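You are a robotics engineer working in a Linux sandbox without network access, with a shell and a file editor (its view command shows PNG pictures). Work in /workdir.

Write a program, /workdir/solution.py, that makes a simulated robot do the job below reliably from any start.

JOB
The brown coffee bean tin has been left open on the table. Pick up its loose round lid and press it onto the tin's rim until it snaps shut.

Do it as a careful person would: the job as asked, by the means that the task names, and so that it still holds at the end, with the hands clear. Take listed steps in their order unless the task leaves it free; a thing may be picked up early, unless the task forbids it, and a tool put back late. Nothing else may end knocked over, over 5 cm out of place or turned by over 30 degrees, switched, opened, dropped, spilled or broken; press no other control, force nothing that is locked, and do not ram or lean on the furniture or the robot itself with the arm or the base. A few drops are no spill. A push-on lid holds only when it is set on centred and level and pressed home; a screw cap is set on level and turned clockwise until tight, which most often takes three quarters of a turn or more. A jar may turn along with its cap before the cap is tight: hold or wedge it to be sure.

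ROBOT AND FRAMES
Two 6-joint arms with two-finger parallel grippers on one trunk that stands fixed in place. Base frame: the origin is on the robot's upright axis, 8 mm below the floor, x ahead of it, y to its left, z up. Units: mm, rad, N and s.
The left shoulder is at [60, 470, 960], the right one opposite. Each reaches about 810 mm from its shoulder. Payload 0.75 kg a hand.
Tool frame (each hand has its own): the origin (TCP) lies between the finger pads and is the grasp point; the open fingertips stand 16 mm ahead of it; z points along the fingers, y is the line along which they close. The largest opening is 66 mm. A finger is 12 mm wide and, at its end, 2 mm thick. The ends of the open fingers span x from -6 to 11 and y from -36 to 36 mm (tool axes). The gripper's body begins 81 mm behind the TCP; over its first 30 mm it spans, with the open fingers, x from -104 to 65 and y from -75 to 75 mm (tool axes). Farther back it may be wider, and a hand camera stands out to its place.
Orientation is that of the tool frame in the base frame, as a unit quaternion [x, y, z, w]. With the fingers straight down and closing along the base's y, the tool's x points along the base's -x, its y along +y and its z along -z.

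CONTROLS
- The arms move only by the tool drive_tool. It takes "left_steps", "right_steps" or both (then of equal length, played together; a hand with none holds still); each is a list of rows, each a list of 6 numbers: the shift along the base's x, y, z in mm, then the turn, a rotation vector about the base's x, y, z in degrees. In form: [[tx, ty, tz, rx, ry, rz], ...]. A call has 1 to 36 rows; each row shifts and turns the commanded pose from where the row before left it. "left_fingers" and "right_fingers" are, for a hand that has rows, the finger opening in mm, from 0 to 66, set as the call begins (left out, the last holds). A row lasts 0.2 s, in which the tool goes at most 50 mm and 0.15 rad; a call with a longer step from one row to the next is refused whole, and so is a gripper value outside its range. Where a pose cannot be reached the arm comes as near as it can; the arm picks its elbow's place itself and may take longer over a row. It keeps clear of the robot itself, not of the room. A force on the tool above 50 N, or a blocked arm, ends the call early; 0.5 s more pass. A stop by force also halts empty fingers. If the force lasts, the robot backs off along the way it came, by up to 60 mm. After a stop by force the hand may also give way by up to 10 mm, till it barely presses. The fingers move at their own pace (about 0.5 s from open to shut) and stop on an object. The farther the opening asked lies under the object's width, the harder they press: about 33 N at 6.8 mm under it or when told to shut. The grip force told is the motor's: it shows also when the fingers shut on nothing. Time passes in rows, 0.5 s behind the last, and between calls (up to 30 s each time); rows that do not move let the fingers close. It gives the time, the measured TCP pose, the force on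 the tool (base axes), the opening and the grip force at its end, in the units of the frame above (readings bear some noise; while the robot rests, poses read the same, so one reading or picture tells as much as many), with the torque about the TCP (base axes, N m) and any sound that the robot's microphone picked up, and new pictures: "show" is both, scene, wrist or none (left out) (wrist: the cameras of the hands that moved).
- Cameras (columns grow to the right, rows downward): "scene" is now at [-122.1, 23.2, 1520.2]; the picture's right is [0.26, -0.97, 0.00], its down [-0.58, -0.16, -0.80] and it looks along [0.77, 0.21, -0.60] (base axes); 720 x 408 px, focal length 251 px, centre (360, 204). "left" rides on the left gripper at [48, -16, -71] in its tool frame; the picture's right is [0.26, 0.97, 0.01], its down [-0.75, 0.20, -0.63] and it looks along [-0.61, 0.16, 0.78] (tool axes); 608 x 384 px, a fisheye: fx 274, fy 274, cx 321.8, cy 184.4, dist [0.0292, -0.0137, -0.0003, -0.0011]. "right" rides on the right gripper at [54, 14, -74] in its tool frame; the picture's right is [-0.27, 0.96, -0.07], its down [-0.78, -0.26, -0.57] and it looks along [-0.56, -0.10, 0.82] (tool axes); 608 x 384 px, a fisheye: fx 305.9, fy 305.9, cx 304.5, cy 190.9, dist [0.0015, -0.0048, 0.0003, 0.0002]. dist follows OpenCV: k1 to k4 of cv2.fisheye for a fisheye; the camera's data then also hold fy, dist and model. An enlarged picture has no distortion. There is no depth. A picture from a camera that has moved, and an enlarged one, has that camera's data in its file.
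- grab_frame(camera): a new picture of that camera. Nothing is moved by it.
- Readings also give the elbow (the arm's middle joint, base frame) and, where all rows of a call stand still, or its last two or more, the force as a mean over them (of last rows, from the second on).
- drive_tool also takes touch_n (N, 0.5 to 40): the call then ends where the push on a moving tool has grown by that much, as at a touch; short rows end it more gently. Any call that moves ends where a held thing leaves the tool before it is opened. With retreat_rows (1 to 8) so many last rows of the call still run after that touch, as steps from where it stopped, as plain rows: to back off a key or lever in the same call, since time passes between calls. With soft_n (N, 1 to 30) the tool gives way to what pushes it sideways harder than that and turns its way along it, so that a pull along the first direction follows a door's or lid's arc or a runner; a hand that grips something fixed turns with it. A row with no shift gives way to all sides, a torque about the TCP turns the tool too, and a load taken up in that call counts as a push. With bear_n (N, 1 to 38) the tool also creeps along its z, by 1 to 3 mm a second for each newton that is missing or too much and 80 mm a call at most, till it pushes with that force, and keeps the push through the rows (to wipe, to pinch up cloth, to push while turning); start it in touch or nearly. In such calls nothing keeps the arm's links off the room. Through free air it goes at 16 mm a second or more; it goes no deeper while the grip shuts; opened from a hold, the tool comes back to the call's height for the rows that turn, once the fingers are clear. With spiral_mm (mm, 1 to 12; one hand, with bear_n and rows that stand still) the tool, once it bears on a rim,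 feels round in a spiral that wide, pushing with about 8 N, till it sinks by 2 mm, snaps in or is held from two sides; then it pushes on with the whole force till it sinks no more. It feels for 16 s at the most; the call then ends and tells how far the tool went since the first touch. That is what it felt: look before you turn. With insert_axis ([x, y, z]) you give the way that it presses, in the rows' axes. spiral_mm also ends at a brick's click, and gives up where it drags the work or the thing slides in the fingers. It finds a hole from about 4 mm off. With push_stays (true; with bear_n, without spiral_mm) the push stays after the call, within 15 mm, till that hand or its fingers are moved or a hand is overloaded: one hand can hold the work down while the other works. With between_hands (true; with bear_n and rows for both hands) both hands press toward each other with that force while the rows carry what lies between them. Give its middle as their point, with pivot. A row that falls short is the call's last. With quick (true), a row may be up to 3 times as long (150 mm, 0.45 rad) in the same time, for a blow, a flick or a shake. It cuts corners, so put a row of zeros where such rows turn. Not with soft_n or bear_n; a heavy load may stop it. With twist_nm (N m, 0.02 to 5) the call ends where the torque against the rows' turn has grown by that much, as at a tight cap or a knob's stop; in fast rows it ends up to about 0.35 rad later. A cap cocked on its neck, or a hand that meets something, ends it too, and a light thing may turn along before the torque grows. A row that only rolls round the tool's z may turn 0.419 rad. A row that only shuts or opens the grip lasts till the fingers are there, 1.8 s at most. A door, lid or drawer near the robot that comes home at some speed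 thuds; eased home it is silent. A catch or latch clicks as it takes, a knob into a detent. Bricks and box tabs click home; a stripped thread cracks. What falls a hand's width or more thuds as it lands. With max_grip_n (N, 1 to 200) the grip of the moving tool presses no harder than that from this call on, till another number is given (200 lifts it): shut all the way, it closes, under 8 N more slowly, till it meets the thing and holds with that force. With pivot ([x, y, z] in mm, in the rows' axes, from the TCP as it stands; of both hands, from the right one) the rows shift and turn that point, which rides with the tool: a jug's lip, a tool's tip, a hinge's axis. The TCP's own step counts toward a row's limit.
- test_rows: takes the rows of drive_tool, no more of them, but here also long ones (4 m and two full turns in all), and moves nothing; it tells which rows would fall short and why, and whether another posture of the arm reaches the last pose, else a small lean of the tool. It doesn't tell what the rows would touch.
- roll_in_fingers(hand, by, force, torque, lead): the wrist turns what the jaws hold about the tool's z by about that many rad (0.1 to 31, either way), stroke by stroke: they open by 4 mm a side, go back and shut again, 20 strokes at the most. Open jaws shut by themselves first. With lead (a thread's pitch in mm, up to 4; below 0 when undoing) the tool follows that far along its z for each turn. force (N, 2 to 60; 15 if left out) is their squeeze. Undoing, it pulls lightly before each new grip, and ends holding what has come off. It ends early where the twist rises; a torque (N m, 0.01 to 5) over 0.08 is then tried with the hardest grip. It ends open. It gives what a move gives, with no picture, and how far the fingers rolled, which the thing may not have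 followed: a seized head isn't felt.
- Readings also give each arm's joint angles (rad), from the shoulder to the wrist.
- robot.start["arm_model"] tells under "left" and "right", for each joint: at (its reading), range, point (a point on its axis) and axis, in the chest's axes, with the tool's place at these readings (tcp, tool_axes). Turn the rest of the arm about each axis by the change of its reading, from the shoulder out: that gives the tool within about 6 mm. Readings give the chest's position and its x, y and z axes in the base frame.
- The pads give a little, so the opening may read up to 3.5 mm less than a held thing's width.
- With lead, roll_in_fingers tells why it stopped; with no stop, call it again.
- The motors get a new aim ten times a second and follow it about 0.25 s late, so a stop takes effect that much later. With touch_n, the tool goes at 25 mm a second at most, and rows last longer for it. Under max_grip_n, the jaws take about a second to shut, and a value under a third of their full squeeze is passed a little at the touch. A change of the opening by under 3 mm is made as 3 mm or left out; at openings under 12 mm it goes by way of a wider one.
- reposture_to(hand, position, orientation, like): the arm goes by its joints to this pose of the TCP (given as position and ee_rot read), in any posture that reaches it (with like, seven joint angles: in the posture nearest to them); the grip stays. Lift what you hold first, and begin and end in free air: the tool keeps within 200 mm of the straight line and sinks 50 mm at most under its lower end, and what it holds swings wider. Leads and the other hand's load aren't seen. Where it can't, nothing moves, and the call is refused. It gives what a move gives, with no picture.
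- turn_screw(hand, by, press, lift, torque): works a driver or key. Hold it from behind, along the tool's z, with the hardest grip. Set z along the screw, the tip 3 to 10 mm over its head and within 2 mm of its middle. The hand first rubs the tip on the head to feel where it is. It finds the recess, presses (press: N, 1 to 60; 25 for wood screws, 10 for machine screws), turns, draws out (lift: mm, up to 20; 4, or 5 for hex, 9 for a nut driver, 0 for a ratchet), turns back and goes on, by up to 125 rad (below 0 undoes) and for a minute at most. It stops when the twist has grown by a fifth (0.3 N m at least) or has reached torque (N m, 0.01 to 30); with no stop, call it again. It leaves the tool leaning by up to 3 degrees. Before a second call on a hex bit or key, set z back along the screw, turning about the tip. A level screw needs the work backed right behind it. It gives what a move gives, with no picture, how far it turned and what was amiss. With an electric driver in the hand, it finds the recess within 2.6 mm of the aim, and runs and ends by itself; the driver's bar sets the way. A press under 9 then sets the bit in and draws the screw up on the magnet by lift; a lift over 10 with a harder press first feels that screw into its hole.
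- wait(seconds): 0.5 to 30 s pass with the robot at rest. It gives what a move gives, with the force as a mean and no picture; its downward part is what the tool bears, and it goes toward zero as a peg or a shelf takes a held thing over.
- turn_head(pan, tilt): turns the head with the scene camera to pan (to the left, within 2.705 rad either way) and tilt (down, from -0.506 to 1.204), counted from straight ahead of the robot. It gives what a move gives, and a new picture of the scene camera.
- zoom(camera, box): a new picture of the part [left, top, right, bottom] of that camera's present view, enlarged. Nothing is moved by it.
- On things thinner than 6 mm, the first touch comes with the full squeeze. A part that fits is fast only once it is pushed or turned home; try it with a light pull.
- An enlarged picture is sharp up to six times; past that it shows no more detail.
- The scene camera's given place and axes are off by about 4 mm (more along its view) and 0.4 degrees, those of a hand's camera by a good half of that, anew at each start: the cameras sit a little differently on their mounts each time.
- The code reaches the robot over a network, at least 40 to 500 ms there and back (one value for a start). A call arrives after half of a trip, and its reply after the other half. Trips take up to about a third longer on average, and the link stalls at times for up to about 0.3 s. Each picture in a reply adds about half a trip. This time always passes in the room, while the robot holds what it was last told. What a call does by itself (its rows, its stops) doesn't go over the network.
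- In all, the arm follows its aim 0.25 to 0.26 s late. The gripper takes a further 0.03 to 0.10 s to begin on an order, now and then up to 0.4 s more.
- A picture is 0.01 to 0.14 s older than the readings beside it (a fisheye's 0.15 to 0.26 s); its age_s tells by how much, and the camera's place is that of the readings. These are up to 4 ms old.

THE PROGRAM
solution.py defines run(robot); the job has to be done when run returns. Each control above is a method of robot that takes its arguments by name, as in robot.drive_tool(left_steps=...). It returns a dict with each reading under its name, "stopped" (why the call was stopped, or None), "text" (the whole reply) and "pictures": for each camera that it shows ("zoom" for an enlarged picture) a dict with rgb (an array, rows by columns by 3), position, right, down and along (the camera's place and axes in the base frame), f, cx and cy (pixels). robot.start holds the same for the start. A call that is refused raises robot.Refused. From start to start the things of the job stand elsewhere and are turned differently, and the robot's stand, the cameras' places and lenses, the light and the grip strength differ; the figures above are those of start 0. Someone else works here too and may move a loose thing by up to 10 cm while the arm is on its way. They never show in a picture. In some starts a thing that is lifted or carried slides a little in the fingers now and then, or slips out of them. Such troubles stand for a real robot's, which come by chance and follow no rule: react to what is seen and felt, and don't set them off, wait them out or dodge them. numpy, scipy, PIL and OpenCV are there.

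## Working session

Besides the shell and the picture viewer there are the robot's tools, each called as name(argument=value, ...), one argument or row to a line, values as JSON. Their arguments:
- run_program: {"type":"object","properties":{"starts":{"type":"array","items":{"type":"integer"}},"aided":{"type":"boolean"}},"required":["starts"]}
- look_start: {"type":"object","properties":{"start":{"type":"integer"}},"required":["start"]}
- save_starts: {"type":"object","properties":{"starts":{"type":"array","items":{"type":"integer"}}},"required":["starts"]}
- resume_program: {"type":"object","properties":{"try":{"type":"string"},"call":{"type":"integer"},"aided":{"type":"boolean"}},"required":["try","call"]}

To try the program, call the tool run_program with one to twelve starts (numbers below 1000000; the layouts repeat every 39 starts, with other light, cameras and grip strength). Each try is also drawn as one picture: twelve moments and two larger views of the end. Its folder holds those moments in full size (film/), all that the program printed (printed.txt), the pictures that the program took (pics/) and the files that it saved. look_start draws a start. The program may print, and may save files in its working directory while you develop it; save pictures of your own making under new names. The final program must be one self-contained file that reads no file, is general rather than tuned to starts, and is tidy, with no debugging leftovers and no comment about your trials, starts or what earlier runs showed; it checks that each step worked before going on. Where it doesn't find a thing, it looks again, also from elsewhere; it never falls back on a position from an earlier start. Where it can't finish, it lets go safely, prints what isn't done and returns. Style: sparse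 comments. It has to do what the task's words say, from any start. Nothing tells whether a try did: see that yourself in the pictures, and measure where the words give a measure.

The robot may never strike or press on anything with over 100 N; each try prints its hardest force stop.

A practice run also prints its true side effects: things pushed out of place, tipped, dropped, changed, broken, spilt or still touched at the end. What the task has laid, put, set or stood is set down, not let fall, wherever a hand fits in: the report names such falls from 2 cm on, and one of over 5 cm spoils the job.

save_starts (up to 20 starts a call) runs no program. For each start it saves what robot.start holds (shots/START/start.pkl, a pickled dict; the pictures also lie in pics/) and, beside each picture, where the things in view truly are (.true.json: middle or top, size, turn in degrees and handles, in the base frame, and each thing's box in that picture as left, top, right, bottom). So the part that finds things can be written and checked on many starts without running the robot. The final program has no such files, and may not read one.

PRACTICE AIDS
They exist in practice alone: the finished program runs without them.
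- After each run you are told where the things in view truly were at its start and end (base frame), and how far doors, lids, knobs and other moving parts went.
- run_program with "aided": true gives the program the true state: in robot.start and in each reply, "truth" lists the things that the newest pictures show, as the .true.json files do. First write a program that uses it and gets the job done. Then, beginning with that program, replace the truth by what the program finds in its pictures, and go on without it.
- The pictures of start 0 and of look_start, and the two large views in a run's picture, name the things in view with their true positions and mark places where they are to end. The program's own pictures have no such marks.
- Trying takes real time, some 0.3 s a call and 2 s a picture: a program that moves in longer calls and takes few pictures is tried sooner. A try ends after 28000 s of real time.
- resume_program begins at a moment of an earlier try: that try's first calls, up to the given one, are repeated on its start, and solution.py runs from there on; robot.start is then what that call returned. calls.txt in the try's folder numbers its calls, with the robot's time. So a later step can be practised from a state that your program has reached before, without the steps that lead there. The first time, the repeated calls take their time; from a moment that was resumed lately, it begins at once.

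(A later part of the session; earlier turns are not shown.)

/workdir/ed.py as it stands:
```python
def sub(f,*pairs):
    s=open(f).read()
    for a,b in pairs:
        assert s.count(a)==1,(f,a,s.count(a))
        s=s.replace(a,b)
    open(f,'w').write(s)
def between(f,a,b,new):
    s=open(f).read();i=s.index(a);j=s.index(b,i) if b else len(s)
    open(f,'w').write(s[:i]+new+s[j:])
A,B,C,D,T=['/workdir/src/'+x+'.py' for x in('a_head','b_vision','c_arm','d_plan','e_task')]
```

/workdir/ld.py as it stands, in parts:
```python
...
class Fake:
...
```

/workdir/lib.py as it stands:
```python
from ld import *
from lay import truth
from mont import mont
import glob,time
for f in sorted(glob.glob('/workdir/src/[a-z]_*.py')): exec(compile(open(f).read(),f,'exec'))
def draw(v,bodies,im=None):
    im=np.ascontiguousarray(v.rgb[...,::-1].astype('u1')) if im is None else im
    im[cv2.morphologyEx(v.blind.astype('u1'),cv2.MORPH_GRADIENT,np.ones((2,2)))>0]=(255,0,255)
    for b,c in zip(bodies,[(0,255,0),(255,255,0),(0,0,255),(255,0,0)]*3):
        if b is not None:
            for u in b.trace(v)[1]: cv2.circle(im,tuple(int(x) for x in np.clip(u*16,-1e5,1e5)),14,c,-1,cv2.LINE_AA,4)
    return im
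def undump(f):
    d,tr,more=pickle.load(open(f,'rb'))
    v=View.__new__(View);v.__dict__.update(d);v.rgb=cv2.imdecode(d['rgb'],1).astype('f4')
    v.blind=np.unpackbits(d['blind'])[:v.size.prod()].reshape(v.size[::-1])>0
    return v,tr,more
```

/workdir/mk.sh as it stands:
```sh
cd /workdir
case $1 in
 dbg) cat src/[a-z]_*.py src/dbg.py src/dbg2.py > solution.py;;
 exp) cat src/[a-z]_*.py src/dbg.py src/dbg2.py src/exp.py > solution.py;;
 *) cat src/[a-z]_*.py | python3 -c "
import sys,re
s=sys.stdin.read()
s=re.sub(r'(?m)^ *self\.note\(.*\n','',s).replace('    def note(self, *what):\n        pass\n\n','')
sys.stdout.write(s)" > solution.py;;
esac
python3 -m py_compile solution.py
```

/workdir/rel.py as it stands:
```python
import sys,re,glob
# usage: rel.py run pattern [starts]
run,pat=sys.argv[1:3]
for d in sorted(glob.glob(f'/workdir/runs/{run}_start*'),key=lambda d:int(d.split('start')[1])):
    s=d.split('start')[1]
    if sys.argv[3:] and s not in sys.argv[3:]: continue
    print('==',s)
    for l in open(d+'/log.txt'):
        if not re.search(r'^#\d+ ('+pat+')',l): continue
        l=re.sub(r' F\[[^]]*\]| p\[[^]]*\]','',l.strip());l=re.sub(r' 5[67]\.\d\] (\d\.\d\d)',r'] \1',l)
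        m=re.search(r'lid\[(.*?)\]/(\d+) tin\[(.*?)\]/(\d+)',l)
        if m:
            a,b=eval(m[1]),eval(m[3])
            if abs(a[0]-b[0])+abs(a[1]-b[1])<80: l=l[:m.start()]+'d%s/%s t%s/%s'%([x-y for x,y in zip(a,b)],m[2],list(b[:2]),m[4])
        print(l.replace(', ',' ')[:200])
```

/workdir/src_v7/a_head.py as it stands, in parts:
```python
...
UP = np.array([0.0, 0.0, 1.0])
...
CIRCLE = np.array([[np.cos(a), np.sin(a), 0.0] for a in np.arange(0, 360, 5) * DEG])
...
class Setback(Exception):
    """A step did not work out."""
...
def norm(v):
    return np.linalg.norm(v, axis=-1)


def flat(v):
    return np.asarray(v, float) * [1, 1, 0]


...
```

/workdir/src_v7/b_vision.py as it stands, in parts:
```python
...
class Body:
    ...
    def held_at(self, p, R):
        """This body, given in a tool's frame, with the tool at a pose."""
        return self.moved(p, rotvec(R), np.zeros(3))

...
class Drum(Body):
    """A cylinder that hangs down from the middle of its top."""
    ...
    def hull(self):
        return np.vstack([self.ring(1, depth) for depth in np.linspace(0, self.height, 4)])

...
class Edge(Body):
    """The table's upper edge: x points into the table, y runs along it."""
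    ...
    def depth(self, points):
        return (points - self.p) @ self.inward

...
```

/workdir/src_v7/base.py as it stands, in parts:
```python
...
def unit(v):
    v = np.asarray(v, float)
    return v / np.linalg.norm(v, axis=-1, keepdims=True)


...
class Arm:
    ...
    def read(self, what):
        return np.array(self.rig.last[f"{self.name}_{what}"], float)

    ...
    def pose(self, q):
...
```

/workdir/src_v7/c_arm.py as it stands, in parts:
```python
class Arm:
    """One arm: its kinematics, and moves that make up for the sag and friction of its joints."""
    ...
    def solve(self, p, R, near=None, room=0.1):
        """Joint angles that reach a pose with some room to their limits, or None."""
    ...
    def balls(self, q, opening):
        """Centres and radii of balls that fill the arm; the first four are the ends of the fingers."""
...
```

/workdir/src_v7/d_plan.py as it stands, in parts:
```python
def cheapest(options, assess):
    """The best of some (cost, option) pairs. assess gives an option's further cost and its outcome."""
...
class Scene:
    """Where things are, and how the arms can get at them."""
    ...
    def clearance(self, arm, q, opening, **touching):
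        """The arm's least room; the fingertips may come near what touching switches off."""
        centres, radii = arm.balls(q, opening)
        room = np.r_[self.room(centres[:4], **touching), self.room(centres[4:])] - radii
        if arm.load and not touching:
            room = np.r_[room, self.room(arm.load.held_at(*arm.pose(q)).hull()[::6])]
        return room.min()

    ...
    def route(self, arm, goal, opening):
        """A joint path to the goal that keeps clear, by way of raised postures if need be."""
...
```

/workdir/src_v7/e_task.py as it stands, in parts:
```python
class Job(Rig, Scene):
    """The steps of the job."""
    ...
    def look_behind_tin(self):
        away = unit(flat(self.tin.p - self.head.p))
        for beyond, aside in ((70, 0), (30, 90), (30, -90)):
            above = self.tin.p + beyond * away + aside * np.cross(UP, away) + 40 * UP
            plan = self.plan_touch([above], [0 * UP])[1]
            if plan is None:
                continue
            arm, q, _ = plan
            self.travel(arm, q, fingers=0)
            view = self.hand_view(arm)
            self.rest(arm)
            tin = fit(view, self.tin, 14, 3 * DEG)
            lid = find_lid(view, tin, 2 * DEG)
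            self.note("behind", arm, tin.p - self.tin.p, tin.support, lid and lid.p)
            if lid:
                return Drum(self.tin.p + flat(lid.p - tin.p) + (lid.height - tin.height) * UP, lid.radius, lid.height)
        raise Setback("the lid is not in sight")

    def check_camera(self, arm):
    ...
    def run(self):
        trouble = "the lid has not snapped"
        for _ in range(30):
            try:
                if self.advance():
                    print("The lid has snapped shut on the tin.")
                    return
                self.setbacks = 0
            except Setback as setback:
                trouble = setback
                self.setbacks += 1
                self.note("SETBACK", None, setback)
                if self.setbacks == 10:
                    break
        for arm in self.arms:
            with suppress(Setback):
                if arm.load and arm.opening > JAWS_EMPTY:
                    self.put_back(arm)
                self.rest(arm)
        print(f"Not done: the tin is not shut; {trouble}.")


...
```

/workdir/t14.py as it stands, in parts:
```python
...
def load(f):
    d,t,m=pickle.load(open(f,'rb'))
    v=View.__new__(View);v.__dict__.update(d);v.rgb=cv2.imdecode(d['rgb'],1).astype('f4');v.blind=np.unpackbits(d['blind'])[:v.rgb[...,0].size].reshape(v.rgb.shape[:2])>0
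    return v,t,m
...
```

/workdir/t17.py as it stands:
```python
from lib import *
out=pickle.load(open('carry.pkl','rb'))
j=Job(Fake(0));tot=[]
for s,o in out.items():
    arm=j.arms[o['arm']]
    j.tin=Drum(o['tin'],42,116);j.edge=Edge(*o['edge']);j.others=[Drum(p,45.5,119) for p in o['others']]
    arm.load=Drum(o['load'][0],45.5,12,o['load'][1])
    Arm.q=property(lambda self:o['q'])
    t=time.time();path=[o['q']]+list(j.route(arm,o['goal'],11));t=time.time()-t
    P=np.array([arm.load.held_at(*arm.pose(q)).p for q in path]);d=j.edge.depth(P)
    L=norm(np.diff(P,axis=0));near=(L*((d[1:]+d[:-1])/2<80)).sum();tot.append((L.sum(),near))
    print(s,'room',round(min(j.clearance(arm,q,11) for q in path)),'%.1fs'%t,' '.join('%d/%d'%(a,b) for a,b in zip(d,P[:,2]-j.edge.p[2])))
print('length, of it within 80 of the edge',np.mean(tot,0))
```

```bash
cd /workdir && cat > e8.py <<'E'
from ed import *
between(D,'    def route(self',None,'''    def route(self, arm, goal, opening):
        """A joint path to the goal that keeps the arm clear, and a held lid over the table."""
        def escapes(q):
            p, R = arm.pose(q)
            moves = [up * UP - back * unit(flat(R[:, 2]))
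                     for back, up in ((0, 60), (0, 150), (60, 30), (60, 130), (30, 230), (140, 160))]
            if arm.load:
                moves += [up * UP + deep * self.edge.inward for deep, up in ((70, 25), (60, 60), (50, 110), (40, 160))]
            ways = [arm.solve(p + move, R, q, room=0.05) for move in moves]
            return [[]] + [[way] for way in ways if way is not None]

        def assess(*stops):
            path = [start]
            for stop in stops:
                span = max(norm(arm.pose(stop)[0] - arm.pose(path[-1])[0]) / 32, np.abs(stop - path[-1]).max() / 0.1)
                path += list(np.linspace(path[-1], stop, int(span) + 2)[1:])
            tips, axes = map(np.array, zip(*map(arm.pose, path)))
            room = np.array([self.clearance(arm, q, opening) for q in path])
            wanted = np.minimum(*(room[end] + 0.15 * norm(tips - tips[end]) for end in (0, -1))).clip(max=40)
            brink = np.exp(-self.edge.depth(tips + axes @ arm.load.p).clip(0) / 30).sum() if arm.load else 0
            return max(0, (wanted - room).max() - 3) ** 2 + 3 * brink, path[1:]

        start = arm.q
        ways = [out + back + [goal] for out, back in product(escapes(start), escapes(goal))]
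        return cheapest([(np.abs(np.diff([start] + way, axis=0)).sum(), way) for way in ways], assess)[1]


''')
E
tail -c 200 src/d_plan.py | cat -A | tail -4; python3 e8.py; python3 t17.py
```

```text
$
        ways = [out + back + [goal] for out, back in product(escapes(start), escapes(goal))]$
        return cheapest([(np.abs(np.diff([start] + way, axis=0)).sum(), way) for way in ways], assess)[1]$
0 room 25 1.0s 43/49 44/79 43/109 60/129 74/149 86/167 95/185 102/201 107/217 109/231 108/244 106/256 86/234 66/214 46/196
1 room 23 0.1s 44/52 71/71 95/89 118/107 140/124 159/141 176/157 190/172 202/186 211/199 217/211 220/222 197/212 174/204 150/197
3 room 25 0.8s 45/54 58/80 70/108 83/136 95/164 120/178 140/191 158/204 171/215 182/226 188/235 192/243 193/249 191/253 186/257 178/258 168/259 156/258 141/257 127/240 112/225 97/210 81/197
4 room 23 0.7s 44/53 36/64 26/74 14/83 33/109 47/137 58/166 65/196 68/227 76/218 82/208 87/197
5 room 24 0.2s 44/53 67/71 88/88 108/106 127/123 144/140 160/158 175/175 189/191 201/208 211/225 220/241 227/257 208/235 188/215 167/197
6 room 23 0.2s 44/52 69/71 92/90 114/109 135/128 154/147 172/165 188/184 202/203 214/221 224/239 233/257 214/235 194/215 173/197
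7 room 27 1.0s 44/53 64/72 84/92 104/113 127/131 147/148 164/165 178/181 189/196 198/210 204/223 207/234 209/244 207/252 204/259 199/263 191/267 182/268 171/268 158/267 143/264 127/261 109/256 95/239 80/224 65/209 49/196
8 room 25 0.5s 43/49 64/67 83/84 102/101 118/118 133/135 147/152 159/168 169/184 177/199 184/214 189/228 192/243 193/256 175/234 155/214 133/196
9 room 26 0.2s 44/52 65/71 85/90 104/108 121/126 137/144 151/161 164/178 175/195 184/211 192/227 198/242 202/256 203/226 202/196
10 room 26 0.5s 44/52 61/72 77/93 91/113 104/133 115/152 124/171 131/189 137/207 141/224 142/240 143/256 124/234 104/214 83/196
11 room 25 0.2s 45/54 65/70 84/86 102/102 118/118 133/133 147/147 158/161 167/174 175/187 180/199 182/211 182/222 159/212 135/204 112/197
12 room 26 0.7s 44/44 59/69 72/96 84/124 94/154 102/166 108/179 112/190 114/201 115/211 113/221 90/211 67/203 43/196
13 room 26 0.2s 43/43 59/69 72/96 84/124 93/153 101/163 107/174 110/185 112/196
14 room 26 0.3s 43/49 62/71 80/92 96/113 112/134 126/155 139/176 151/196 161/217 169/236 177/256 158/234 138/214 117/196
15 room 27 0.8s 44/44 59/70 72/97 84/125 94/154 86/165 76/175 63/183 47/190 29/196
16 room 25 0.8s 44/43 59/69 73/96 84/124 94/153 90/161 85/168 79/175 70/182 60/189 48/196
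17 room 26 0.4s 43/49 62/70 80/91 96/111 110/131 123/151 135/170 144/188 152/206 157/223 161/240 164/256 145/234 125/214 104/196
18 room 25 0.4s 44/51 63/71 82/90 99/110 115/129 130/148 143/167 155/185 166/204 175/222 183/239 189/257 190/226 189/197
19 room 26 0.5s 44/52 66/70 86/87 106/105 124/123 141/140 157/158 171/175 183/192 194/208 203/225 211/241 217/257 198/234 178/214 157/197
20 room 25 0.8s 44/42 59/68 73/95 84/123 94/152 88/160 81/167 73/175 63/182 52/189 39/196
21 room 25 0.3s 43/49 64/69 83/88 101/107 118/126 133/144 147/162 160/179 170/196 179/212 187/227 193/242 197/256 198/226 197/196
22 room 26 0.9s 43/46 58/68 70/91 81/113 89/137 96/160 100/184 102/208 103/232 101/256 83/234 63/214 41/196
23 room 24 0.7s 45/53 45/84 45/113 64/134 83/155 100/176 116/196 130/217 143/237 153/257 155/227 153/197
24 room 25 0.4s 43/49 62/71 80/93 96/115 112/136 126/157 138/178 149/198 159/218 167/237 174/256 155/234 134/214 114/196
25 room 26 0.9s 43/49 53/74 62/100 70/126 75/153 80/181 83/209 90/206 93/205 95/203 93/203 89/202 82/201 73/200 61/198 46/196
26 room 26 0.5s 43/49 64/68 84/88 103/109 119/127 133/144 145/160 156/176 165/192 172/207 178/221 155/211 131/203 108/196
27 room 26 0.4s 43/49 64/67 84/84 102/101 119/118 134/134 147/150 158/165 167/180 175/194 180/208 183/221 160/211 137/203 113/196
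28 room 26 0.7s 44/52 62/76 80/101 96/125 111/149 125/173 137/196 149/219 158/242 166/264 173/285 178/307 167/277 155/248 142/222 128/197
29 room 27 0.8s 44/45 55/70 65/96 73/123 78/150 82/177 84/205 91/205 96/204 100/202 102/199 102/196
30 room 26 0.3s 44/52 63/74 82/96 99/118 114/140 128/160 141/181 152/201 161/220 169/238 175/256 156/234 136/214 115/196
31 room 26 0.4s 43/49 63/69 81/89 98/108 114/128 128/147 141/166 152/185 161/203 169/221 174/239 178/256 180/226 178/196
32 room 25 0.5s 44/51 67/70 89/89 109/107 127/125 143/143 158/160 171/177 182/194 191/210 198/226 203/241 207/257 188/234 168/214 147/197
33 room 25 0.7s 44/52 57/78 69/105 82/133 94/162 105/167 114/174 122/181 127/188 129/197
34 room 25 1.0s 43/49 58/75 71/102 83/130 93/159 102/173 110/186 115/198 119/209 122/220 123/229 122/238 120/245 116/251 112/256 92/234 72/214 52/196
35 room 26 0.9s 42/47 57/72 70/99 82/127 92/157 102/169 110/181 115/193 117/203 117/212 114/221 92/211 69/203 44/196
36 room 27 0.7s 44/44 59/60 74/76 87/93 98/109 107/125 115/142 121/158 125/174 126/190 126/206 124/221 102/211 78/203 54/196
37 room 25 0.7s 43/43 59/69 72/96 84/124 93/153 87/165 77/176 66/186 52/196
38 room 26 0.3s 44/52 64/75 82/97 99/119 114/141 128/162 139/182 150/202 158/221 164/239 169/256 150/234 130/214 109/196
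length, of it within 80 of the edge [408.32 102.19]
```

```bash
cd /workdir && python3 - <<'E'
from ed import *
sub(D,('''                moves += [up * UP + deep * self.edge.inward for deep, up in ((70, 25), (60, 60), (50, 110), (40, 160))]
''','''                inward = np.clip(130 - self.edge.depth(p + R @ arm.load.p), 0, 55) * self.edge.inward
                moves += [up * UP + inward for up in (25, 60, 110, 160)]
'''),('''            brink = np.exp(-self.edge.depth(tips + axes @ arm.load.p).clip(0) / 30).sum() if arm.load else 0
            return max(0, (wanted - room).max() - 3) ** 2 + 3 * brink, path[1:]
''','''            brink = (1 - self.edge.depth(tips + axes @ arm.load.p) / 90).clip(0, 1) if arm.load else 0
            return max(0, (wanted - room).max() - 3) ** 2 + 3 * np.sum(brink ** 2), path[1:]
'''))
E
python3 t17.py; tail -c 150 src/d_plan.py | cat -A; head -3 src/e_task.py | cat -A
```

```text
0 room 25 1.0s 43/49 44/79 43/109 59/129 73/149 85/167 93/185 100/202 103/217 105/231 104/244 101/256 83/234 64/214 46/196
1 room 23 0.1s 44/52 63/72 81/91 98/110 113/128 126/145 136/160 145/175 150/189 153/201 153/212 150/222 150/197
3 room 25 0.6s 45/54 58/80 72/108 86/135 100/164 122/178 140/191 153/203 162/214 167/224 168/233 165/240 159/245 149/250 137/253 121/255 102/256 81/257 82/237 82/217 81/197
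4 room 23 0.8s 44/53 36/64 26/74 14/83 36/99 56/118 74/139 90/162 104/188 115/215 123/244 128/275 130/307 123/283 116/260 107/238 97/217 87/197
5 room 24 0.2s 44/53 63/74 81/94 97/114 112/134 125/153 137/172 146/190 154/208 160/225 165/241 167/257 168/227 167/197
6 room 23 0.2s 44/52 64/73 82/93 99/113 114/133 128/152 140/171 150/189 158/207 165/224 170/241 173/257 174/227 173/197
7 room 27 0.8s 44/53 62/72 81/92 99/113 122/131 142/148 159/165 173/181 185/196 193/210 199/223 203/234 204/244 203/252 199/258 194/263 187/266 177/268 166/268 153/267 138/264 122/261 104/256 87/234 69/214 49/196
8 room 25 0.2s 43/49 62/66 79/82 94/98 106/114 117/129 125/144 132/158 136/172 138/185 139/198 137/210 133/221 133/196
9 room 26 0.1s 44/52 67/69 89/86 108/102 126/119 143/135 157/150 170/165 181/180 190/194 197/208 202/221 202/196
10 room 26 0.3s 44/52 60/73 75/94 88/114 99/134 109/153 117/172 123/190 128/208 130/225 131/241 130/256 115/234 99/214 83/196
11 room 25 0.2s 45/54 60/71 74/88 87/104 99/120 110/135 119/149 126/163 131/176 134/189 135/200 134/211 130/222 112/197
12 room 26 0.5s 44/44 60/69 75/96 88/124 99/154 104/167 107/179 107/191 106/202 103/212 98/221 80/211 62/203 43/196
13 room 26 0.2s 43/43 60/68 75/95 88/123 98/153 105/164 109/174 111/185 112/196
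14 room 26 0.3s 43/49 59/74 74/99 87/123 98/147 108/170 116/193 122/215 127/236 130/256 124/226 117/196
15 room 27 0.7s 44/44 60/70 75/96 88/125 99/154 90/165 79/175 65/183 48/190 29/196
16 room 25 0.6s 44/43 60/68 75/95 88/124 99/153 95/161 89/168 81/175 72/182 61/189 48/196
17 room 26 0.2s 43/49 60/69 76/88 89/106 101/125 111/142 119/160 124/176 128/192 130/207 130/221 117/208 104/196
18 room 25 0.3s 44/51 63/71 82/90 99/110 115/129 130/148 143/167 155/185 166/204 175/222 183/239 189/257 190/226 189/197
19 room 26 0.3s 44/52 63/69 80/85 96/102 110/118 122/134 132/150 141/165 147/180 152/194 156/208 157/222 157/197
20 room 25 0.6s 44/42 60/68 75/95 88/123 99/152 93/160 85/167 76/175 65/182 53/189 39/196
21 room 25 0.1s 43/49 65/67 86/85 105/102 123/119 139/135 153/151 166/166 176/181 185/195 192/208 197/221 197/196
22 room 26 0.7s 43/46 57/68 69/91 79/114 87/137 93/161 97/184 99/208 98/232 96/256 79/234 61/214 41/196
23 room 24 0.5s 45/53 45/84 45/113 64/134 83/155 100/176 116/196 130/217 143/237 153/257 155/227 153/197
24 room 25 0.3s 43/49 59/75 74/100 87/125 99/149 109/172 117/194 123/216 127/237 130/256 122/225 114/196
25 room 26 0.8s 43/49 44/79 43/109 58/139 70/168 80/195 89/220 95/244 99/267 101/287 101/306 89/276 76/248 62/221 46/196
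26 room 26 0.3s 43/49 59/75 73/102 86/130 98/159 105/165 110/171 113/177 113/183 112/189 108/196
27 room 26 0.2s 43/49 59/68 74/86 88/103 100/120 110/137 118/153 124/168 129/182 131/196 131/209 130/221 113/196
28 room 26 0.4s 44/52 60/80 75/108 88/136 99/163 109/189 117/214 123/239 127/263 129/285 130/307 132/279 132/251 131/224 128/197
29 room 27 0.8s 44/45 49/71 51/97 52/122 51/147 48/172 44/195 59/197 73/198 84/198 94/197 102/196
30 room 26 0.2s 44/52 71/64 99/77 108/98 117/118 123/138 128/156 132/174 133/191 132/207 130/221 115/196
31 room 26 0.1s 43/49 64/67 83/85 101/103 118/121 132/138 145/155 157/172 166/189 173/205 178/221 178/196
32 room 25 0.2s 44/51 64/69 82/86 98/103 112/119 124/135 133/151 140/166 145/181 148/195 148/208 147/222 147/197
33 room 25 0.5s 44/52 58/78 72/105 85/133 99/162 107/166 114/171 120/177 125/183 128/190 129/197
34 room 25 0.8s 43/49 59/74 73/101 86/129 98/159 106/172 113/185 118/198 121/209 122/220 122/229 121/238 117/245 113/251 107/256 89/235 70/214 52/196
35 room 26 0.7s 42/47 58/72 73/98 86/127 97/157 104/170 108/182 110/193 109/203 105/213 99/221 82/212 63/203 44/196
36 room 27 0.3s 44/44 60/62 74/81 86/99 97/117 105/135 110/153 114/171 115/188 113/205 109/221 92/211 73/203 54/196
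37 room 25 0.4s 43/43 60/68 75/95 88/123 98/153 90/165 80/176 67/186 52/196
38 room 26 0.2s 44/52 61/78 77/104 91/130 102/154 112/177 120/199 125/219 129/239 130/256 120/225 109/196
length, of it within 80 of the edge [384.62 100.14]
n product(escapes(start), escapes(goal))]$
        return cheapest([(np.abs(np.diff([start] + way, axis=0)).sum(), way) for way in ways], assess)[1]$
$
$
$
$
class Job(Rig, Scene):$
```

```bash
cd /workdir && python3 - <<'E'
s=open('src/d_plan.py').read().rstrip('\n')+'\n';open('src/d_plan.py','w').write(s)
E
cat > t18.py <<'E'
from lib import *
new=Scene.route
g=dict(globals());exec(open('src_v7/d_plan.py').read(),g);old=g['Scene'].route
out=pickle.load(open('carry.pkl','rb'))
j=Job(Fake(0));tot=[]
for s,o in out.items():
    arm=j.arms[o['arm']]
    j.edge=Edge(*o['edge']);j.others=[Drum(p,45.5,119) for p in o['others']]
    arm.load=Drum(o['load'][0],45.5,12,o['load'][1])
    Arm.q=property(lambda self:o['q'])
    row=[]
    for r in(old,new):
        j.tin=Drum(o['tin'],42,116)
        path=list(r(j,arm,o['goal'],11))
        room=min(j.clearance(arm,q,11) for q in path[1:])
        B=[arm.balls(q,11) for q in path];H=[arm.load.held_at(*arm.pose(q)).hull()[::6] for q in path]
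        C=np.vstack([b[0] for b in B]+H);Rr=np.r_[np.concatenate([b[1] for b in B]),np.zeros(sum(map(len,H)))]
        hits=[]
        for m in np.vstack([k*CIRCLE[::4] for k in (40,70,100)]):
            j.tin=Drum(o['tin']+m,42,116)
            if j.edge.depth(j.tin.p)<45 or j.clearance(arm,o['q'],11)<0: continue
            hits.append((j.room(C,table=False)-Rr).min()<-3)
        row+=[room,np.mean(hits)]
    tot.append(row);print(s,np.array(row))
print(np.mean(tot,0))
E
python3 t18.py
```

```text
0 [38.13  0.06 38.27  0.  ]
1 [48.65  0.   52.13  0.  ]
3 [44.88  0.   39.34  0.  ]
4 [45.12  0.   42.51  0.  ]
5 [53.19  0.02 53.19  0.02]
6 [49.04  0.02 49.04  0.02]
7 [39.52  0.   45.49  0.  ]
8 [37.72  0.   47.93  0.  ]
9 [59.05  0.   38.14  0.02]
10 [38.54  0.   48.61  0.05]
11 [38.08  0.   58.49  0.  ]
12 [63.81  0.   44.92  0.  ]
13 [62.53  0.02 38.49  0.08]
14 [57.57  0.   44.56  0.04]
15 [44.37  0.   37.85  0.05]
16 [63.32  0.   49.16  0.  ]
17 [39.49  0.   37.03  0.1 ]
18 [45.08  0.02 45.08  0.02]
19 [39.21  0.   36.59  0.07]
20 [62.84  0.   46.71  0.  ]
21 [37.09  0.   44.1   0.  ]
22 [38.77  0.16 41.73  0.16]
23 [37.88  0.   37.88  0.  ]
24 [57.4   0.   43.64  0.08]
25 [47.85  0.   42.5   0.  ]
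26 [57.48  0.   50.91  0.  ]
27 [43.8   0.   49.46  0.  ]
28 [55.93  0.   48.29  0.08]
29 [46.18  0.   46.18  0.  ]
30 [56.01  0.   38.91  0.16]
31 [40.23  0.   41.11  0.02]
32 [42.46  0.   41.49  0.02]
33 [54.35  0.02 43.65  0.1 ]
34 [48.    0.   39.2   0.07]
35 [52.76  0.   38.8   0.  ]
36 [41.45  0.   40.82  0.06]
37 [39.32  0.   40.4   0.07]
38 [36.95  0.   47.88  0.04]
[47.47  0.01 43.96  0.03]
```

```bash
cd /workdir && python3 - <<'E'
from ed import *
sub(D,('''            brink = (1 - self.edge.depth(tips + axes @ arm.load.p) / 90).clip(0, 1) if arm.load else 0
            return max(0, (wanted - room).max() - 3) ** 2 + 3 * np.sum(brink ** 2), path[1:]
''','''            cost = max(0, (wanted - room).max() - 3) ** 2
            if arm.load:
                depth = self.edge.depth(tips + axes @ arm.load.p)
                cost += np.sum(5 * (1 - depth / 90).clip(0, 1) ** 2 + 2 * (1 - room / 90).clip(0, 1) ** 2)
            return cost, path[1:]
'''))
E
python3 t17.py; python3 t18.py | tail -1
```

```text
0 room 25 1.0s 43/49 44/79 43/109 58/133 71/157 82/180 90/202 97/222 102/242 104/260 105/277 104/292 101/306 91/282 81/258 70/236 58/216 46/196
1 room 23 0.6s 44/52 65/77 84/101 101/124 117/146 130/166 140/186 148/203 153/219 155/234 154/246 150/257 151/237 151/217 150/197
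3 room 25 1.2s 45/54 55/79 65/105 75/132 84/159 92/186 100/214 125/223 144/232 159/240 169/247 175/253 176/258 173/261 166/263 156/263 142/262 125/261 104/259 81/257 82/237 82/217 81/197
4 room 23 0.8s 44/53 36/64 26/74 14/83 36/99 56/118 74/139 90/162 104/188 115/215 123/244 128/275 130/307 123/283 116/260 107/238 97/217 87/197
5 room 24 0.7s 44/53 63/77 81/101 97/124 112/147 125/169 136/191 146/212 153/232 160/252 164/271 166/290 167/307 170/279 171/252 170/224 167/197
6 room 23 0.9s 44/52 64/76 82/99 99/123 114/145 128/168 139/189 149/211 158/231 164/251 169/271 172/289 173/307 176/279 177/252 176/224 173/197
7 room 27 1.4s 44/53 59/79 74/106 87/134 99/163 123/177 143/191 161/205 176/218 188/231 197/242 204/253 208/262 210/269 210/275 208/280 203/283 197/284 189/284 179/282 167/279 154/274 139/269 122/263 104/256 87/234 69/214 49/196
8 room 25 1.0s 43/49 62/69 79/89 95/109 108/128 119/147 127/165 134/182 138/198 140/214 140/229 138/243 133/256 135/226 133/196
9 room 26 0.8s 44/52 65/75 86/99 105/122 122/144 138/166 153/188 165/209 176/230 186/250 193/270 199/288 202/306 205/279 206/251 205/223 202/196
10 room 26 0.8s 44/52 59/78 73/105 86/133 99/162 110/174 119/185 127/196 132/207 136/218 137/228 137/238 134/247 130/256 115/234 99/214 83/196
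11 room 25 0.6s 45/54 60/76 75/97 89/117 101/137 112/156 121/174 128/191 133/206 136/221 136/234 134/246 130/257 122/226 112/197
12 room 26 0.8s 44/44 57/68 69/93 79/120 87/147 94/175 99/204 104/215 106/225 107/234 106/242 103/250 98/256 81/234 63/214 43/196
13 room 26 0.8s 43/43 57/67 69/93 79/119 88/146 94/174 98/203 104/202 109/200 111/198 112/196
14 room 26 0.8s 43/49 59/75 73/102 86/130 98/159 108/174 117/188 123/203 128/217 130/230 131/243 130/256 124/226 117/196
15 room 27 0.8s 44/44 57/69 69/94 79/120 87/148 94/176 99/204 100/218 100/229 96/240 91/248 84/256 67/234 49/214 29/196
16 room 25 0.9s 44/43 57/68 69/93 79/119 88/147 94/175 99/203 94/202 89/201 81/200 72/198 61/197 48/196
17 room 26 0.9s 43/49 58/75 73/102 86/130 98/159 107/172 114/184 118/196 121/208 122/219 120/229 117/239 111/248 104/256 105/226 104/196
18 room 25 0.9s 44/51 63/77 82/103 99/128 115/154 130/179 143/204 155/229 165/253 173/277 180/301 185/324 189/347 193/316 195/286 195/256 193/226 189/197
19 room 26 0.9s 44/52 63/76 80/100 96/123 110/146 122/168 133/190 141/212 148/232 153/252 156/271 158/289 157/307 160/279 161/251 160/224 157/197
20 room 25 0.8s 44/42 60/68 75/95 88/123 99/152 103/169 105/186 105/203 103/221 100/238 94/256 77/234 59/214 39/196
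21 room 25 0.9s 43/49 62/71 81/93 98/115 114/137 129/158 143/178 155/198 166/218 175/237 183/255 189/273 194/290 197/306 199/278 200/251 199/223 197/196
22 room 26 0.9s 43/46 59/72 74/98 87/127 98/156 104/171 107/186 109/201 108/215 106/229 102/243 96/256 79/234 61/214 41/196
23 room 24 0.8s 45/53 57/79 70/106 85/134 100/163 112/182 124/202 135/221 145/239 153/257 155/227 153/197
24 room 25 0.8s 43/49 58/75 73/102 86/130 98/159 108/174 116/190 123/204 128/218 130/231 131/244 130/256 122/225 114/196
25 room 26 0.8s 43/49 44/79 43/109 58/139 70/168 80/195 89/220 95/244 99/267 101/287 101/306 89/276 76/248 62/221 46/196
26 room 26 0.9s 43/49 59/75 73/102 86/130 98/159 104/175 109/191 112/205 114/219 114/232 112/245 108/256 109/226 108/196
27 room 26 0.9s 43/49 60/72 76/94 90/116 102/137 112/157 120/176 127/194 131/211 132/227 132/242 130/256 122/225 113/196
28 room 26 0.8s 44/52 59/82 73/111 86/141 97/169 107/197 115/224 121/251 125/276 128/301 129/324 128/347 132/316 134/286 134/256 132/226 128/197
29 room 27 0.9s 44/45 49/71 51/97 52/122 51/147 48/172 44/195 65/207 85/219 102/231 117/244 130/256 122/235 112/215 102/196
30 room 26 0.8s 44/52 60/78 74/105 87/133 99/162 109/178 118/193 124/207 129/220 132/233 132/245 130/256 123/226 115/196
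31 room 26 0.9s 43/49 62/71 80/94 96/116 112/138 126/160 138/182 149/203 159/225 166/246 172/266 176/286 178/306 181/279 182/251 181/223 178/196
32 room 25 0.9s 44/51 62/75 79/98 95/120 108/142 120/163 130/184 138/204 144/223 148/241 151/259 151/276 150/292 147/307 150/279 151/251 150/224 147/197
33 room 25 0.8s 44/52 58/78 72/105 85/133 99/162 108/184 115/207 121/228 125/249 128/269 130/288 130/307 132/279 133/251 132/224 129/197
34 room 25 1.0s 43/49 56/73 67/98 77/125 85/152 92/180 98/209 106/222 112/235 117/247 120/258 122/268 122/278 121/286 119/293 116/298 112/303 107/306 95/276 81/248 67/221 52/196
35 room 26 0.9s 42/47 58/72 73/98 86/127 97/157 105/176 110/194 111/211 110/227 106/242 99/256 83/234 64/214 44/196
36 room 27 0.9s 44/44 59/69 74/96 87/125 99/154 108/168 116/181 121/193 125/205 126/216 125/227 122/237 116/247 109/256 92/234 74/214 54/196
37 room 25 0.9s 43/43 57/67 69/93 79/119 87/147 94/174 98/203 90/202 80/200 67/198 52/196
38 room 26 0.7s 44/52 62/82 78/112 92/140 103/168 113/195 120/220 126/244 129/266 130/287 130/306 127/277 123/249 117/222 109/196
length, of it within 80 of the edge [460.64 104.21]
[47.47  0.01 56.32  0.01]
```

```bash
cd /workdir && python3 - <<'E'
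from ed import *
sub(D,('''                cost += np.sum(5 * (1 - depth / 90).clip(0, 1) ** 2 + 2 * (1 - room / 90).clip(0, 1) ** 2)
''','''                cost += np.sum(0.15 + 5 * (1 - depth / 90).clip(0, 1) ** 2 + 3 * (1 - room / 70).clip(0, 1) ** 2)
'''))
E
python3 t17.py; python3 t18.py | tail -1
```

```text
0 room 25 0.9s 43/49 44/79 43/109 58/133 71/157 82/180 90/202 97/222 102/242 104/260 105/277 104/292 101/306 91/282 81/258 70/236 58/216 46/196
1 room 23 0.9s 44/52 63/72 81/91 98/110 113/128 126/145 136/160 145/175 150/189 153/201 153/212 150/222 150/197
3 room 25 1.2s 45/54 55/79 65/105 75/132 84/159 92/186 100/214 128/219 151/225 169/230 183/234 192/236 197/238 197/238 195/237 188/235 178/232 165/229 149/225 130/222 105/209 81/197
4 room 23 0.7s 44/53 36/64 26/74 14/83 33/109 47/137 58/166 65/196 68/227 76/218 82/208 87/197
5 room 24 0.8s 44/53 63/74 81/94 97/114 112/134 125/153 137/172 146/190 154/208 160/225 165/241 167/257 168/227 167/197
6 room 23 0.9s 44/52 64/73 82/93 99/113 114/133 128/152 140/171 150/189 158/207 165/224 170/241 173/257 174/227 173/197
7 room 27 1.3s 44/53 59/79 74/106 87/134 99/163 123/177 143/191 161/205 176/218 188/231 197/242 204/253 208/262 210/269 210/275 208/280 203/283 197/284 189/284 179/282 167/279 154/274 139/269 122/263 104/256 87/234 69/214 49/196
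8 room 25 0.9s 43/49 62/69 79/89 95/109 108/128 119/147 127/165 134/182 138/198 140/214 140/229 138/243 133/256 135/226 133/196
9 room 26 0.8s 44/52 65/71 85/90 104/108 121/126 137/144 151/161 164/178 175/195 184/211 192/227 198/242 202/256 203/226 202/196
10 room 26 0.8s 44/52 56/74 67/96 75/117 83/138 88/158 92/176 93/194 93/211 92/227 88/242 83/256 84/236 84/216 83/196
11 room 25 0.7s 45/54 60/71 74/88 87/104 99/120 110/135 119/149 126/163 131/176 134/189 135/200 134/211 130/222 112/197
12 room 26 0.8s 44/44 60/69 75/96 88/124 99/154 105/173 108/192 109/209 108/226 104/241 98/256 81/234 63/214 43/196
13 room 26 0.8s 43/43 57/67 69/93 79/119 88/146 94/174 98/203 104/202 109/200 111/198 112/196
14 room 26 0.7s 43/49 59/75 73/102 86/130 98/159 108/168 116/176 123/185 127/194 130/203 131/212 130/221 117/196
15 room 27 0.8s 44/44 60/70 75/96 88/125 99/154 101/174 102/192 100/210 97/226 91/242 84/256 67/234 49/214 29/196
16 room 25 0.9s 44/43 60/68 75/95 88/124 99/153 95/161 89/168 81/175 72/182 61/189 48/196
17 room 26 0.8s 43/49 57/71 69/94 80/115 89/136 97/156 102/175 106/193 108/210 108/227 107/242 104/256 105/226 104/196
18 room 25 0.8s 44/51 63/71 82/90 99/110 115/129 130/148 143/167 155/185 166/204 175/222 183/239 189/257 190/226 189/197
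19 room 26 0.9s 44/52 63/73 81/93 97/113 111/133 124/153 134/171 143/190 149/207 154/224 156/241 157/257 158/227 157/197
20 room 25 0.8s 44/42 60/68 75/95 88/123 99/152 103/169 105/186 105/203 103/221 100/238 94/256 77/234 59/214 39/196
21 room 25 0.9s 43/49 64/69 83/88 101/107 118/126 133/144 147/162 160/179 170/196 179/212 187/227 193/242 197/256 198/226 197/196
22 room 26 0.9s 43/46 59/72 74/98 87/127 98/156 104/171 107/186 109/201 108/215 106/229 102/243 96/256 79/234 61/214 41/196
23 room 24 0.8s 45/53 57/79 70/106 85/134 100/163 111/174 122/186 134/198 145/210 153/222 153/197
24 room 25 0.8s 43/49 58/75 73/102 86/130 98/159 108/168 116/177 123/186 127/195 130/203 131/212 129/221 114/196
25 room 26 0.8s 43/49 44/79 43/109 58/139 70/168 80/195 89/220 95/244 99/267 101/287 101/306 89/276 76/248 62/221 46/196
26 room 26 0.8s 43/49 59/75 73/102 86/130 98/159 105/165 110/171 113/177 113/183 112/189 108/196
27 room 26 0.8s 43/49 60/72 76/94 90/116 102/137 112/157 120/176 127/194 131/211 132/227 132/242 130/256 122/225 113/196
28 room 26 0.8s 44/52 60/80 75/108 88/136 99/163 109/189 117/214 123/239 127/263 129/285 130/307 132/279 132/251 131/224 128/197
29 room 27 0.8s 44/45 49/71 51/97 52/122 51/147 48/172 44/195 59/197 73/198 84/198 94/197 102/196
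30 room 26 0.8s 44/52 59/79 72/105 84/130 93/154 102/177 108/199 112/219 115/238 115/256 116/226 115/196
31 room 26 0.8s 43/49 63/69 81/89 98/108 114/128 128/147 141/166 152/185 161/203 169/221 174/239 178/256 180/226 178/196
32 room 25 0.8s 44/51 63/71 80/91 96/110 110/129 121/147 131/164 139/181 144/198 148/213 149/229 149/243 147/257 148/227 147/197
33 room 25 0.7s 44/52 58/78 72/105 85/133 99/162 109/173 117/185 124/197 128/209 130/222 129/197
34 room 25 0.9s 43/49 59/74 73/101 86/129 98/159 106/179 112/198 117/216 120/233 121/248 121/263 119/276 116/287 112/297 107/306 95/276 81/248 67/221 52/196
35 room 26 0.8s 42/47 58/72 73/98 86/127 97/157 94/165 89/173 82/180 72/186 60/192 44/196
36 room 27 0.9s 44/44 59/69 74/96 87/125 99/154 103/161 104/167 103/173 100/178 95/182 88/186 78/190 67/193 54/196
37 room 25 0.8s 43/43 57/67 69/93 79/119 87/147 94/174 98/203 90/202 80/200 67/198 52/196
38 room 26 0.8s 44/52 61/78 77/104 91/130 102/154 112/177 120/199 125/219 129/239 130/256 120/225 109/196
length, of it within 80 of the edge [404.62 110.41]
[47.47  0.01 51.78  0.01]
```

```bash
cd /workdir && python3 - <<'E'
from ed import *
sub(T,('''        raise Setback("the lid is not in sight")
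''','''        self.setbacks += 2
        raise Setback("the lid is not in sight")
'''),('if self.setbacks == 10:','if self.setbacks >= 10:'))
E
sh mk.sh dbg; python3 -c "print([(93000+ (k-93000)%39) for k in (0,3,7,15,21,25,34,36,4)])"
```

```text
[93015, 93018, 93022, 93030, 93036, 93001, 93010, 93012, 93019]
```

```bash
cd /workdir; grep -n "setbacks += 2\|setbacks >= 10\|held lid over the table" solution.py; ls runs | tail -3
```

```text
946:        """A joint path to the goal that keeps the arm clear, and a held lid over the table."""
1081:        self.setbacks += 2
1452:                if self.setbacks >= 10:
082_start92012
083_start92012
084_start92012
```

run_program(
  starts=[92012,81016,81021,93015,93018,93022,93030,93036,93001,93010,93012,93019],
  aided=true,
)

```text
start 92012: the program ran to its end; ended at 222 s after 109 calls; force stops 0; side effects: none; picture: runs/085_start92012/film.png
truly, at the start (base frame, mm): kenya bean tin middle [542.0, -214.0, 781.0], turned -99.0 degrees; lid middle [482.0, 98.0, 729.0], turned -141.0 degrees; table wiping cloth middle [586.0, -404.0, 724.0], its own corners [[458.0, -310.0, 724.0], [489.0, -526.0, 724.0], [707.0, -496.0, 724.0], [676.0, -280.0, 724.0]], 100% lying open; lid middle [632.0, 231.0, 836.0], turned -35.0 degrees
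truly, at the end (base frame, mm): kenya bean tin middle [546.0, -212.0, 781.0], turned -104.0 degrees; lid middle [546.0, -212.0, 836.0], turned 32.0 degrees
The lid has snapped shut on the tin.

start 81016: the program ran to its end; ended at 176 s after 81 calls; force stops 0; side effects: none; picture: runs/085_start81016/film.png
truly, at the start (base frame, mm): kenya bean tin middle [594.0, -124.0, 778.0], turned -101.0 degrees; lid middle [419.0, 139.0, 833.0], turned -21.0 degrees; brazil bean tin middle [419.0, 139.0, 778.0], turned -21.0 degrees; lid middle [477.0, -61.0, 726.0], turned 9.0 degrees
truly, at the end (base frame, mm): kenya bean tin middle [599.0, -120.0, 778.0], turned -101.0 degrees; lid middle [419.0, 139.0, 833.0], turned -21.0 degrees
The lid has snapped shut on the tin.

start 81021: the program ran to its end; ended at 145 s after 76 calls; force stops 0; side effects: none; picture: runs/085_start81021/film.png
truly, at the start (base frame, mm): kenya bean tin middle [630.0, -111.0, 773.0], turned -37.0 degrees; lid middle [484.0, 75.0, 721.0], turned -39.0 degrees; lid middle [633.0, 218.0, 829.0], turned -119.0 degrees; brazil bean tin middle [633.0, 218.0, 773.0], turned -119.0 degrees; table wiping cloth middle [627.0, -410.0, 716.0], its own corners [[494.0, -322.0, 716.0], [536.0, -536.0, 716.0], [752.0, -495.0, 716.0], [710.0, -281.0, 716.0]], 100% lying open
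truly, at the end (base frame, mm): kenya bean tin middle [635.0, -110.0, 773.0], turned -36.0 degrees
The lid has snapped shut on the tin.

start 93015: the program ran to its end; ended at 164 s after 77 calls; force stops 0; side effects: none; picture: runs/085_start93015/film.png
truly, at the start (base frame, mm): kenya bean tin middle [528.0, -124.0, 786.0], turned -10.0 degrees; lid middle [517.0, 74.0, 734.0], turned -26.0 degrees; lid middle [656.0, 231.0, 841.0], turned -133.0 degrees; brazil bean tin middle [656.0, 231.0, 786.0], turned -133.0 degrees
truly, at the end (base frame, mm): kenya bean tin middle [534.0, -120.0, 786.0], turned -9.0 degrees
The lid has snapped shut on the tin.

start 93018: the program ran to its end; ended at 158 s after 81 calls; force stops 0; side effects: none; picture: runs/085_start93018/film.png
truly, at the start (base frame, mm): kenya bean tin middle [474.0, -204.0, 778.0], turned -78.0 degrees; lid middle [502.0, -32.0, 726.0], turned -129.0 degrees; lid middle [669.0, 194.0, 833.0], turned -88.0 degrees; brazil bean tin middle [669.0, 194.0, 778.0], turned -88.0 degrees
truly, at the end (base frame, mm): kenya bean tin middle [477.0, -200.0, 778.0], turned -78.0 degrees; lid middle [477.0, -200.0, 833.0], turned -114.0 degrees; table wiping cloth middle [540.0, -541.0, 720.0], its own corners [[425.0, -430.0, 721.0], [428.0, -648.0, 721.0], [647.0, -647.0, 721.0], [646.0, -429.0, 721.0]], 100% lying open
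The lid has snapped shut on the tin.

start 93022: the program ran to its end; ended at 154 s after 78 calls; force stops 0; side effects: none; picture: runs/085_start93022/film.png
truly, at the start (base frame, mm): kenya bean tin middle [475.0, -265.0, 773.0], turned 50.0 degrees; lid middle [507.0, 35.0, 721.0], turned -57.0 degrees; lid middle [671.0, 92.0, 828.0], turned -149.0 degrees; brazil bean tin middle [671.0, 92.0, 773.0], turned -149.0 degrees; table wiping cloth middle [596.0, -462.0, 715.0], its own corners [[473.0, -361.0, 715.0], [493.0, -578.0, 715.0], [712.0, -560.0, 715.0], [693.0, -343.0, 715.0]], 100% lying open
truly, at the end (base frame, mm): kenya bean tin middle [478.0, -261.0, 773.0], turned 50.0 degrees; lid middle [478.0, -261.0, 828.0], turned -27.0 degrees
The lid has snapped shut on the tin.

start 93030: the program ran to its end; ended at 193 s after 80 calls; force stops 0; side effects: none; picture: runs/085_start93030/film.png
truly, at the start (base frame, mm): kenya bean tin middle [455.0, 48.0, 780.0], turned 138.0 degrees; table wiping cloth middle [252.0, -316.0, 722.0], its own corners [[239.0, -157.0, 723.0], [96.0, -322.0, 723.0], [262.0, -467.0, 723.0], [405.0, -302.0, 723.0]], 100% lying open; lid middle [557.0, 87.0, 728.0], turned -167.0 degrees; cutlery tub middle [691.0, -314.0, 761.0], turned -149.0 degrees; lid middle [557.0, -489.0, 806.0], turned -105.0 degrees; fork middle [697.0, -325.0, 728.0], turned -149.0 degrees; onion jar middle [557.0, -489.0, 766.0], turned -105.0 degrees
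truly, at the end (base frame, mm): kenya bean tin middle [458.0, 43.0, 780.0], turned 139.0 degrees; lid middle [557.0, -489.0, 806.0], turned -105.0 degrees; table wiping cloth middle [252.0, -316.0, 722.0], its own corners [[239.0, -157.0, 723.0], [96.0, -322.0, 723.0], [262.0, -467.0, 723.0], [405.0, -302.0, 723.0]], 100% lying open; onion jar middle [557.0, -489.0, 766.0], turned -105.0 degrees; spray bottle trigger middle [700.0, -593.0, 947.0], turned to -0.0 degrees (shut 0.0, open 20.0)
truly, parts that move: spray bottle trigger turns from 0 (shut) to 20 (open) degrees: -0 at the start, -0 to -0 on the way, -0 at the end
The lid has snapped shut on the tin.

start 93036: the program ran to its end; ended at 193 s after 90 calls; force stops 0; side effects: none; picture: runs/085_start93036/film.png
truly, at the start (base frame, mm): kenya bean tin middle [692.0, -197.0, 781.0], turned 113.0 degrees; lid middle [544.0, 40.0, 729.0], turned -50.0 degrees; table wiping cloth middle [662.0, -450.0, 724.0], its own corners [[533.0, -356.0, 724.0], [566.0, -572.0, 724.0], [783.0, -540.0, 724.0], [751.0, -325.0, 724.0]], 100% lying open; lid middle [694.0, 145.0, 837.0], turned -93.0 degrees; brazil bean tin middle [694.0, 145.0, 781.0], turned -93.0 degrees
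truly, at the end (base frame, mm): kenya bean tin middle [694.0, -196.0, 781.0], turned 113.0 degrees
The lid has snapped shut on the tin.

start 93001: the program ran to its end; ended at 147 s after 73 calls; force stops 0; side effects: none; picture: runs/085_start93001/film.png
truly, at the start (base frame, mm): kenya bean tin middle [544.0, -80.0, 777.0], turned 143.0 degrees; lid middle [539.0, 49.0, 725.0], turned -59.0 degrees
truly, at the end (base frame, mm): kenya bean tin middle [548.0, -74.0, 777.0], turned 143.0 degrees; lid middle [619.0, 270.0, 832.0], turned -32.0 degrees
The lid has snapped shut on the tin.

start 93010: the program ran to its end; ended at 151 s after 77 calls; force stops 0; side effects: none; picture: runs/085_start93010/film.png
truly, at the start (base frame, mm): kenya bean tin middle [565.0, -108.0, 770.0], turned -59.0 degrees; lid middle [567.0, 39.0, 718.0], turned -75.0 degrees; lid middle [633.0, 263.0, 825.0], turned -126.0 degrees; brazil bean tin middle [633.0, 263.0, 770.0], turned -126.0 degrees
truly, at the end (base frame, mm): kenya bean tin middle [568.0, -108.0, 770.0], turned -59.0 degrees
The lid has snapped shut on the tin.

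start 93012: the program ran to its end; ended at 174 s after 84 calls; force stops 0; side effects: none; picture: runs/085_start93012/film.png
truly, at the start (base frame, mm): kenya bean tin middle [426.0, 38.0, 786.0], turned -154.0 degrees; table wiping cloth middle [312.0, -197.0, 728.0], its own corners [[304.0, -39.0, 728.0], [156.0, -199.0, 728.0], [317.0, -349.0, 728.0], [465.0, -188.0, 728.0]], 100% lying open
truly, at the end (base frame, mm): kenya bean tin middle [428.0, 33.0, 786.0], turned -153.0 degrees; lid middle [620.0, -371.0, 812.0], turned -98.0 degrees; linen napkin middle [532.0, -574.0, 728.0], its own corners [[534.0, -383.0, 728.0], [347.0, -565.0, 728.0], [528.0, -756.0, 728.0], [715.0, -574.0, 728.0]], 100% lying open
The lid has snapped shut on the tin.

start 93019: the program ran to its end; ended at 158 s after 78 calls; force stops 0; side effects: none; picture: runs/085_start93019/film.png
truly, at the start (base frame, mm): kenya bean tin middle [442.0, -218.0, 777.0], turned 72.0 degrees; lid middle [433.0, -19.0, 725.0], turned -92.0 degrees; table wiping cloth middle [554.0, -503.0, 720.0], its own corners [[425.0, -410.0, 720.0], [458.0, -626.0, 720.0], [676.0, -593.0, 720.0], [643.0, -378.0, 720.0]], 100% lying open; lid middle [628.0, 216.0, 832.0], turned -69.0 degrees; brazil bean tin middle [628.0, 216.0, 777.0], turned -69.0 degrees; cutlery tub middle [772.0, -172.0, 758.0], turned -142.0 degrees; fork middle [780.0, -182.0, 725.0], turned -142.0 degrees
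truly, at the end (base frame, mm): kenya bean tin middle [451.0, -207.0, 777.0], turned 72.0 degrees; lid middle [451.0, -207.0, 832.0], turned -76.0 degrees; table wiping cloth middle [554.0, -503.0, 720.0], its own corners [[425.0, -410.0, 720.0], [458.0, -626.0, 720.0], [676.0, -593.0, 720.0], [643.0, -378.0, 720.0]], 100% lying open
The lid has snapped shut on the tin.
```

```bash
cd /workdir; python3 rel.py 085 'SETBACK|\[.stopped'; sh mk.sh && awk 'length>120' solution.py; grep -n "note\|pickle\|open(\|truth" solution.py; wc -l solution.py; diff sol_run081.py solution.py; cp solution.py sol_run086.py
```

```text
== 81016
== 81021
== 92012
#36 ['stopped in row 6 (right hand): the held thing left the tool; the commanded pose is now the measured one']
#36 SETBACK the right arm stopped short (stopped in row 6 (right hand): the held thing left the tool; the commanded pose is now the measured one) || lid[472 13 729]/180 tin[542 -214 781]/0
== 93001
== 93010
== 93012
== 93015
== 93018
== 93019
== 93022
== 93030
== 93036
#24 SETBACK the lid is not where it was || lid[528 40 729]/0 tin[692 -197 781]/0
1433 solution.py
946c946
<         """A joint path to the goal that keeps clear, by way of raised postures if need be."""
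---
>         """A joint path to the goal that keeps the arm clear, and a held lid over the table."""
949,950c949,954
<             ways = [(arm.solve(p - back * unit(flat(R[:, 2])) + up * UP, R, q, room=0.05))
<                     for back, up in ((0, 60), (0, 150), (60, 30), (60, 130), (30, 230), (140, 160))]
---
>             moves = [up * UP - back * unit(flat(R[:, 2]))
>                      for back, up in ((0, 60), (0, 150), (60, 30), (60, 130), (30, 230), (140, 160))]
>             if arm.load:
>                 inward = np.clip(130 - self.edge.depth(p + R @ arm.load.p), 0, 55) * self.edge.inward
>                 moves += [up * UP + inward for up in (25, 60, 110, 160)]
>             ways = [arm.solve(p + move, R, q, room=0.05) for move in moves]
958c962
<             tips = np.array([arm.pose(q)[0] for q in path])
---
>             tips, axes = map(np.array, zip(*map(arm.pose, path)))
961c965,969
<             return max(0, (wanted - room).max() - 3) ** 2, path[1:]
---
>             cost = max(0, (wanted - room).max() - 3) ** 2
>             if arm.load:
>                 depth = self.edge.depth(tips + axes @ arm.load.p)
>                 cost += np.sum(0.15 + 5 * (1 - depth / 90).clip(0, 1) ** 2 + 3 * (1 - room / 70).clip(0, 1) ** 2)
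>             return cost, path[1:]
1068a1077
>         self.setbacks += 2
1413c1422
<                 if self.setbacks == 10:
---
>                 if self.setbacks >= 10:
```

```bash
cd /workdir; cmp solution.py sol_run086.py && echo final; ls runs | tail -2
```

```text
final
085_start93030
085_start93036
```

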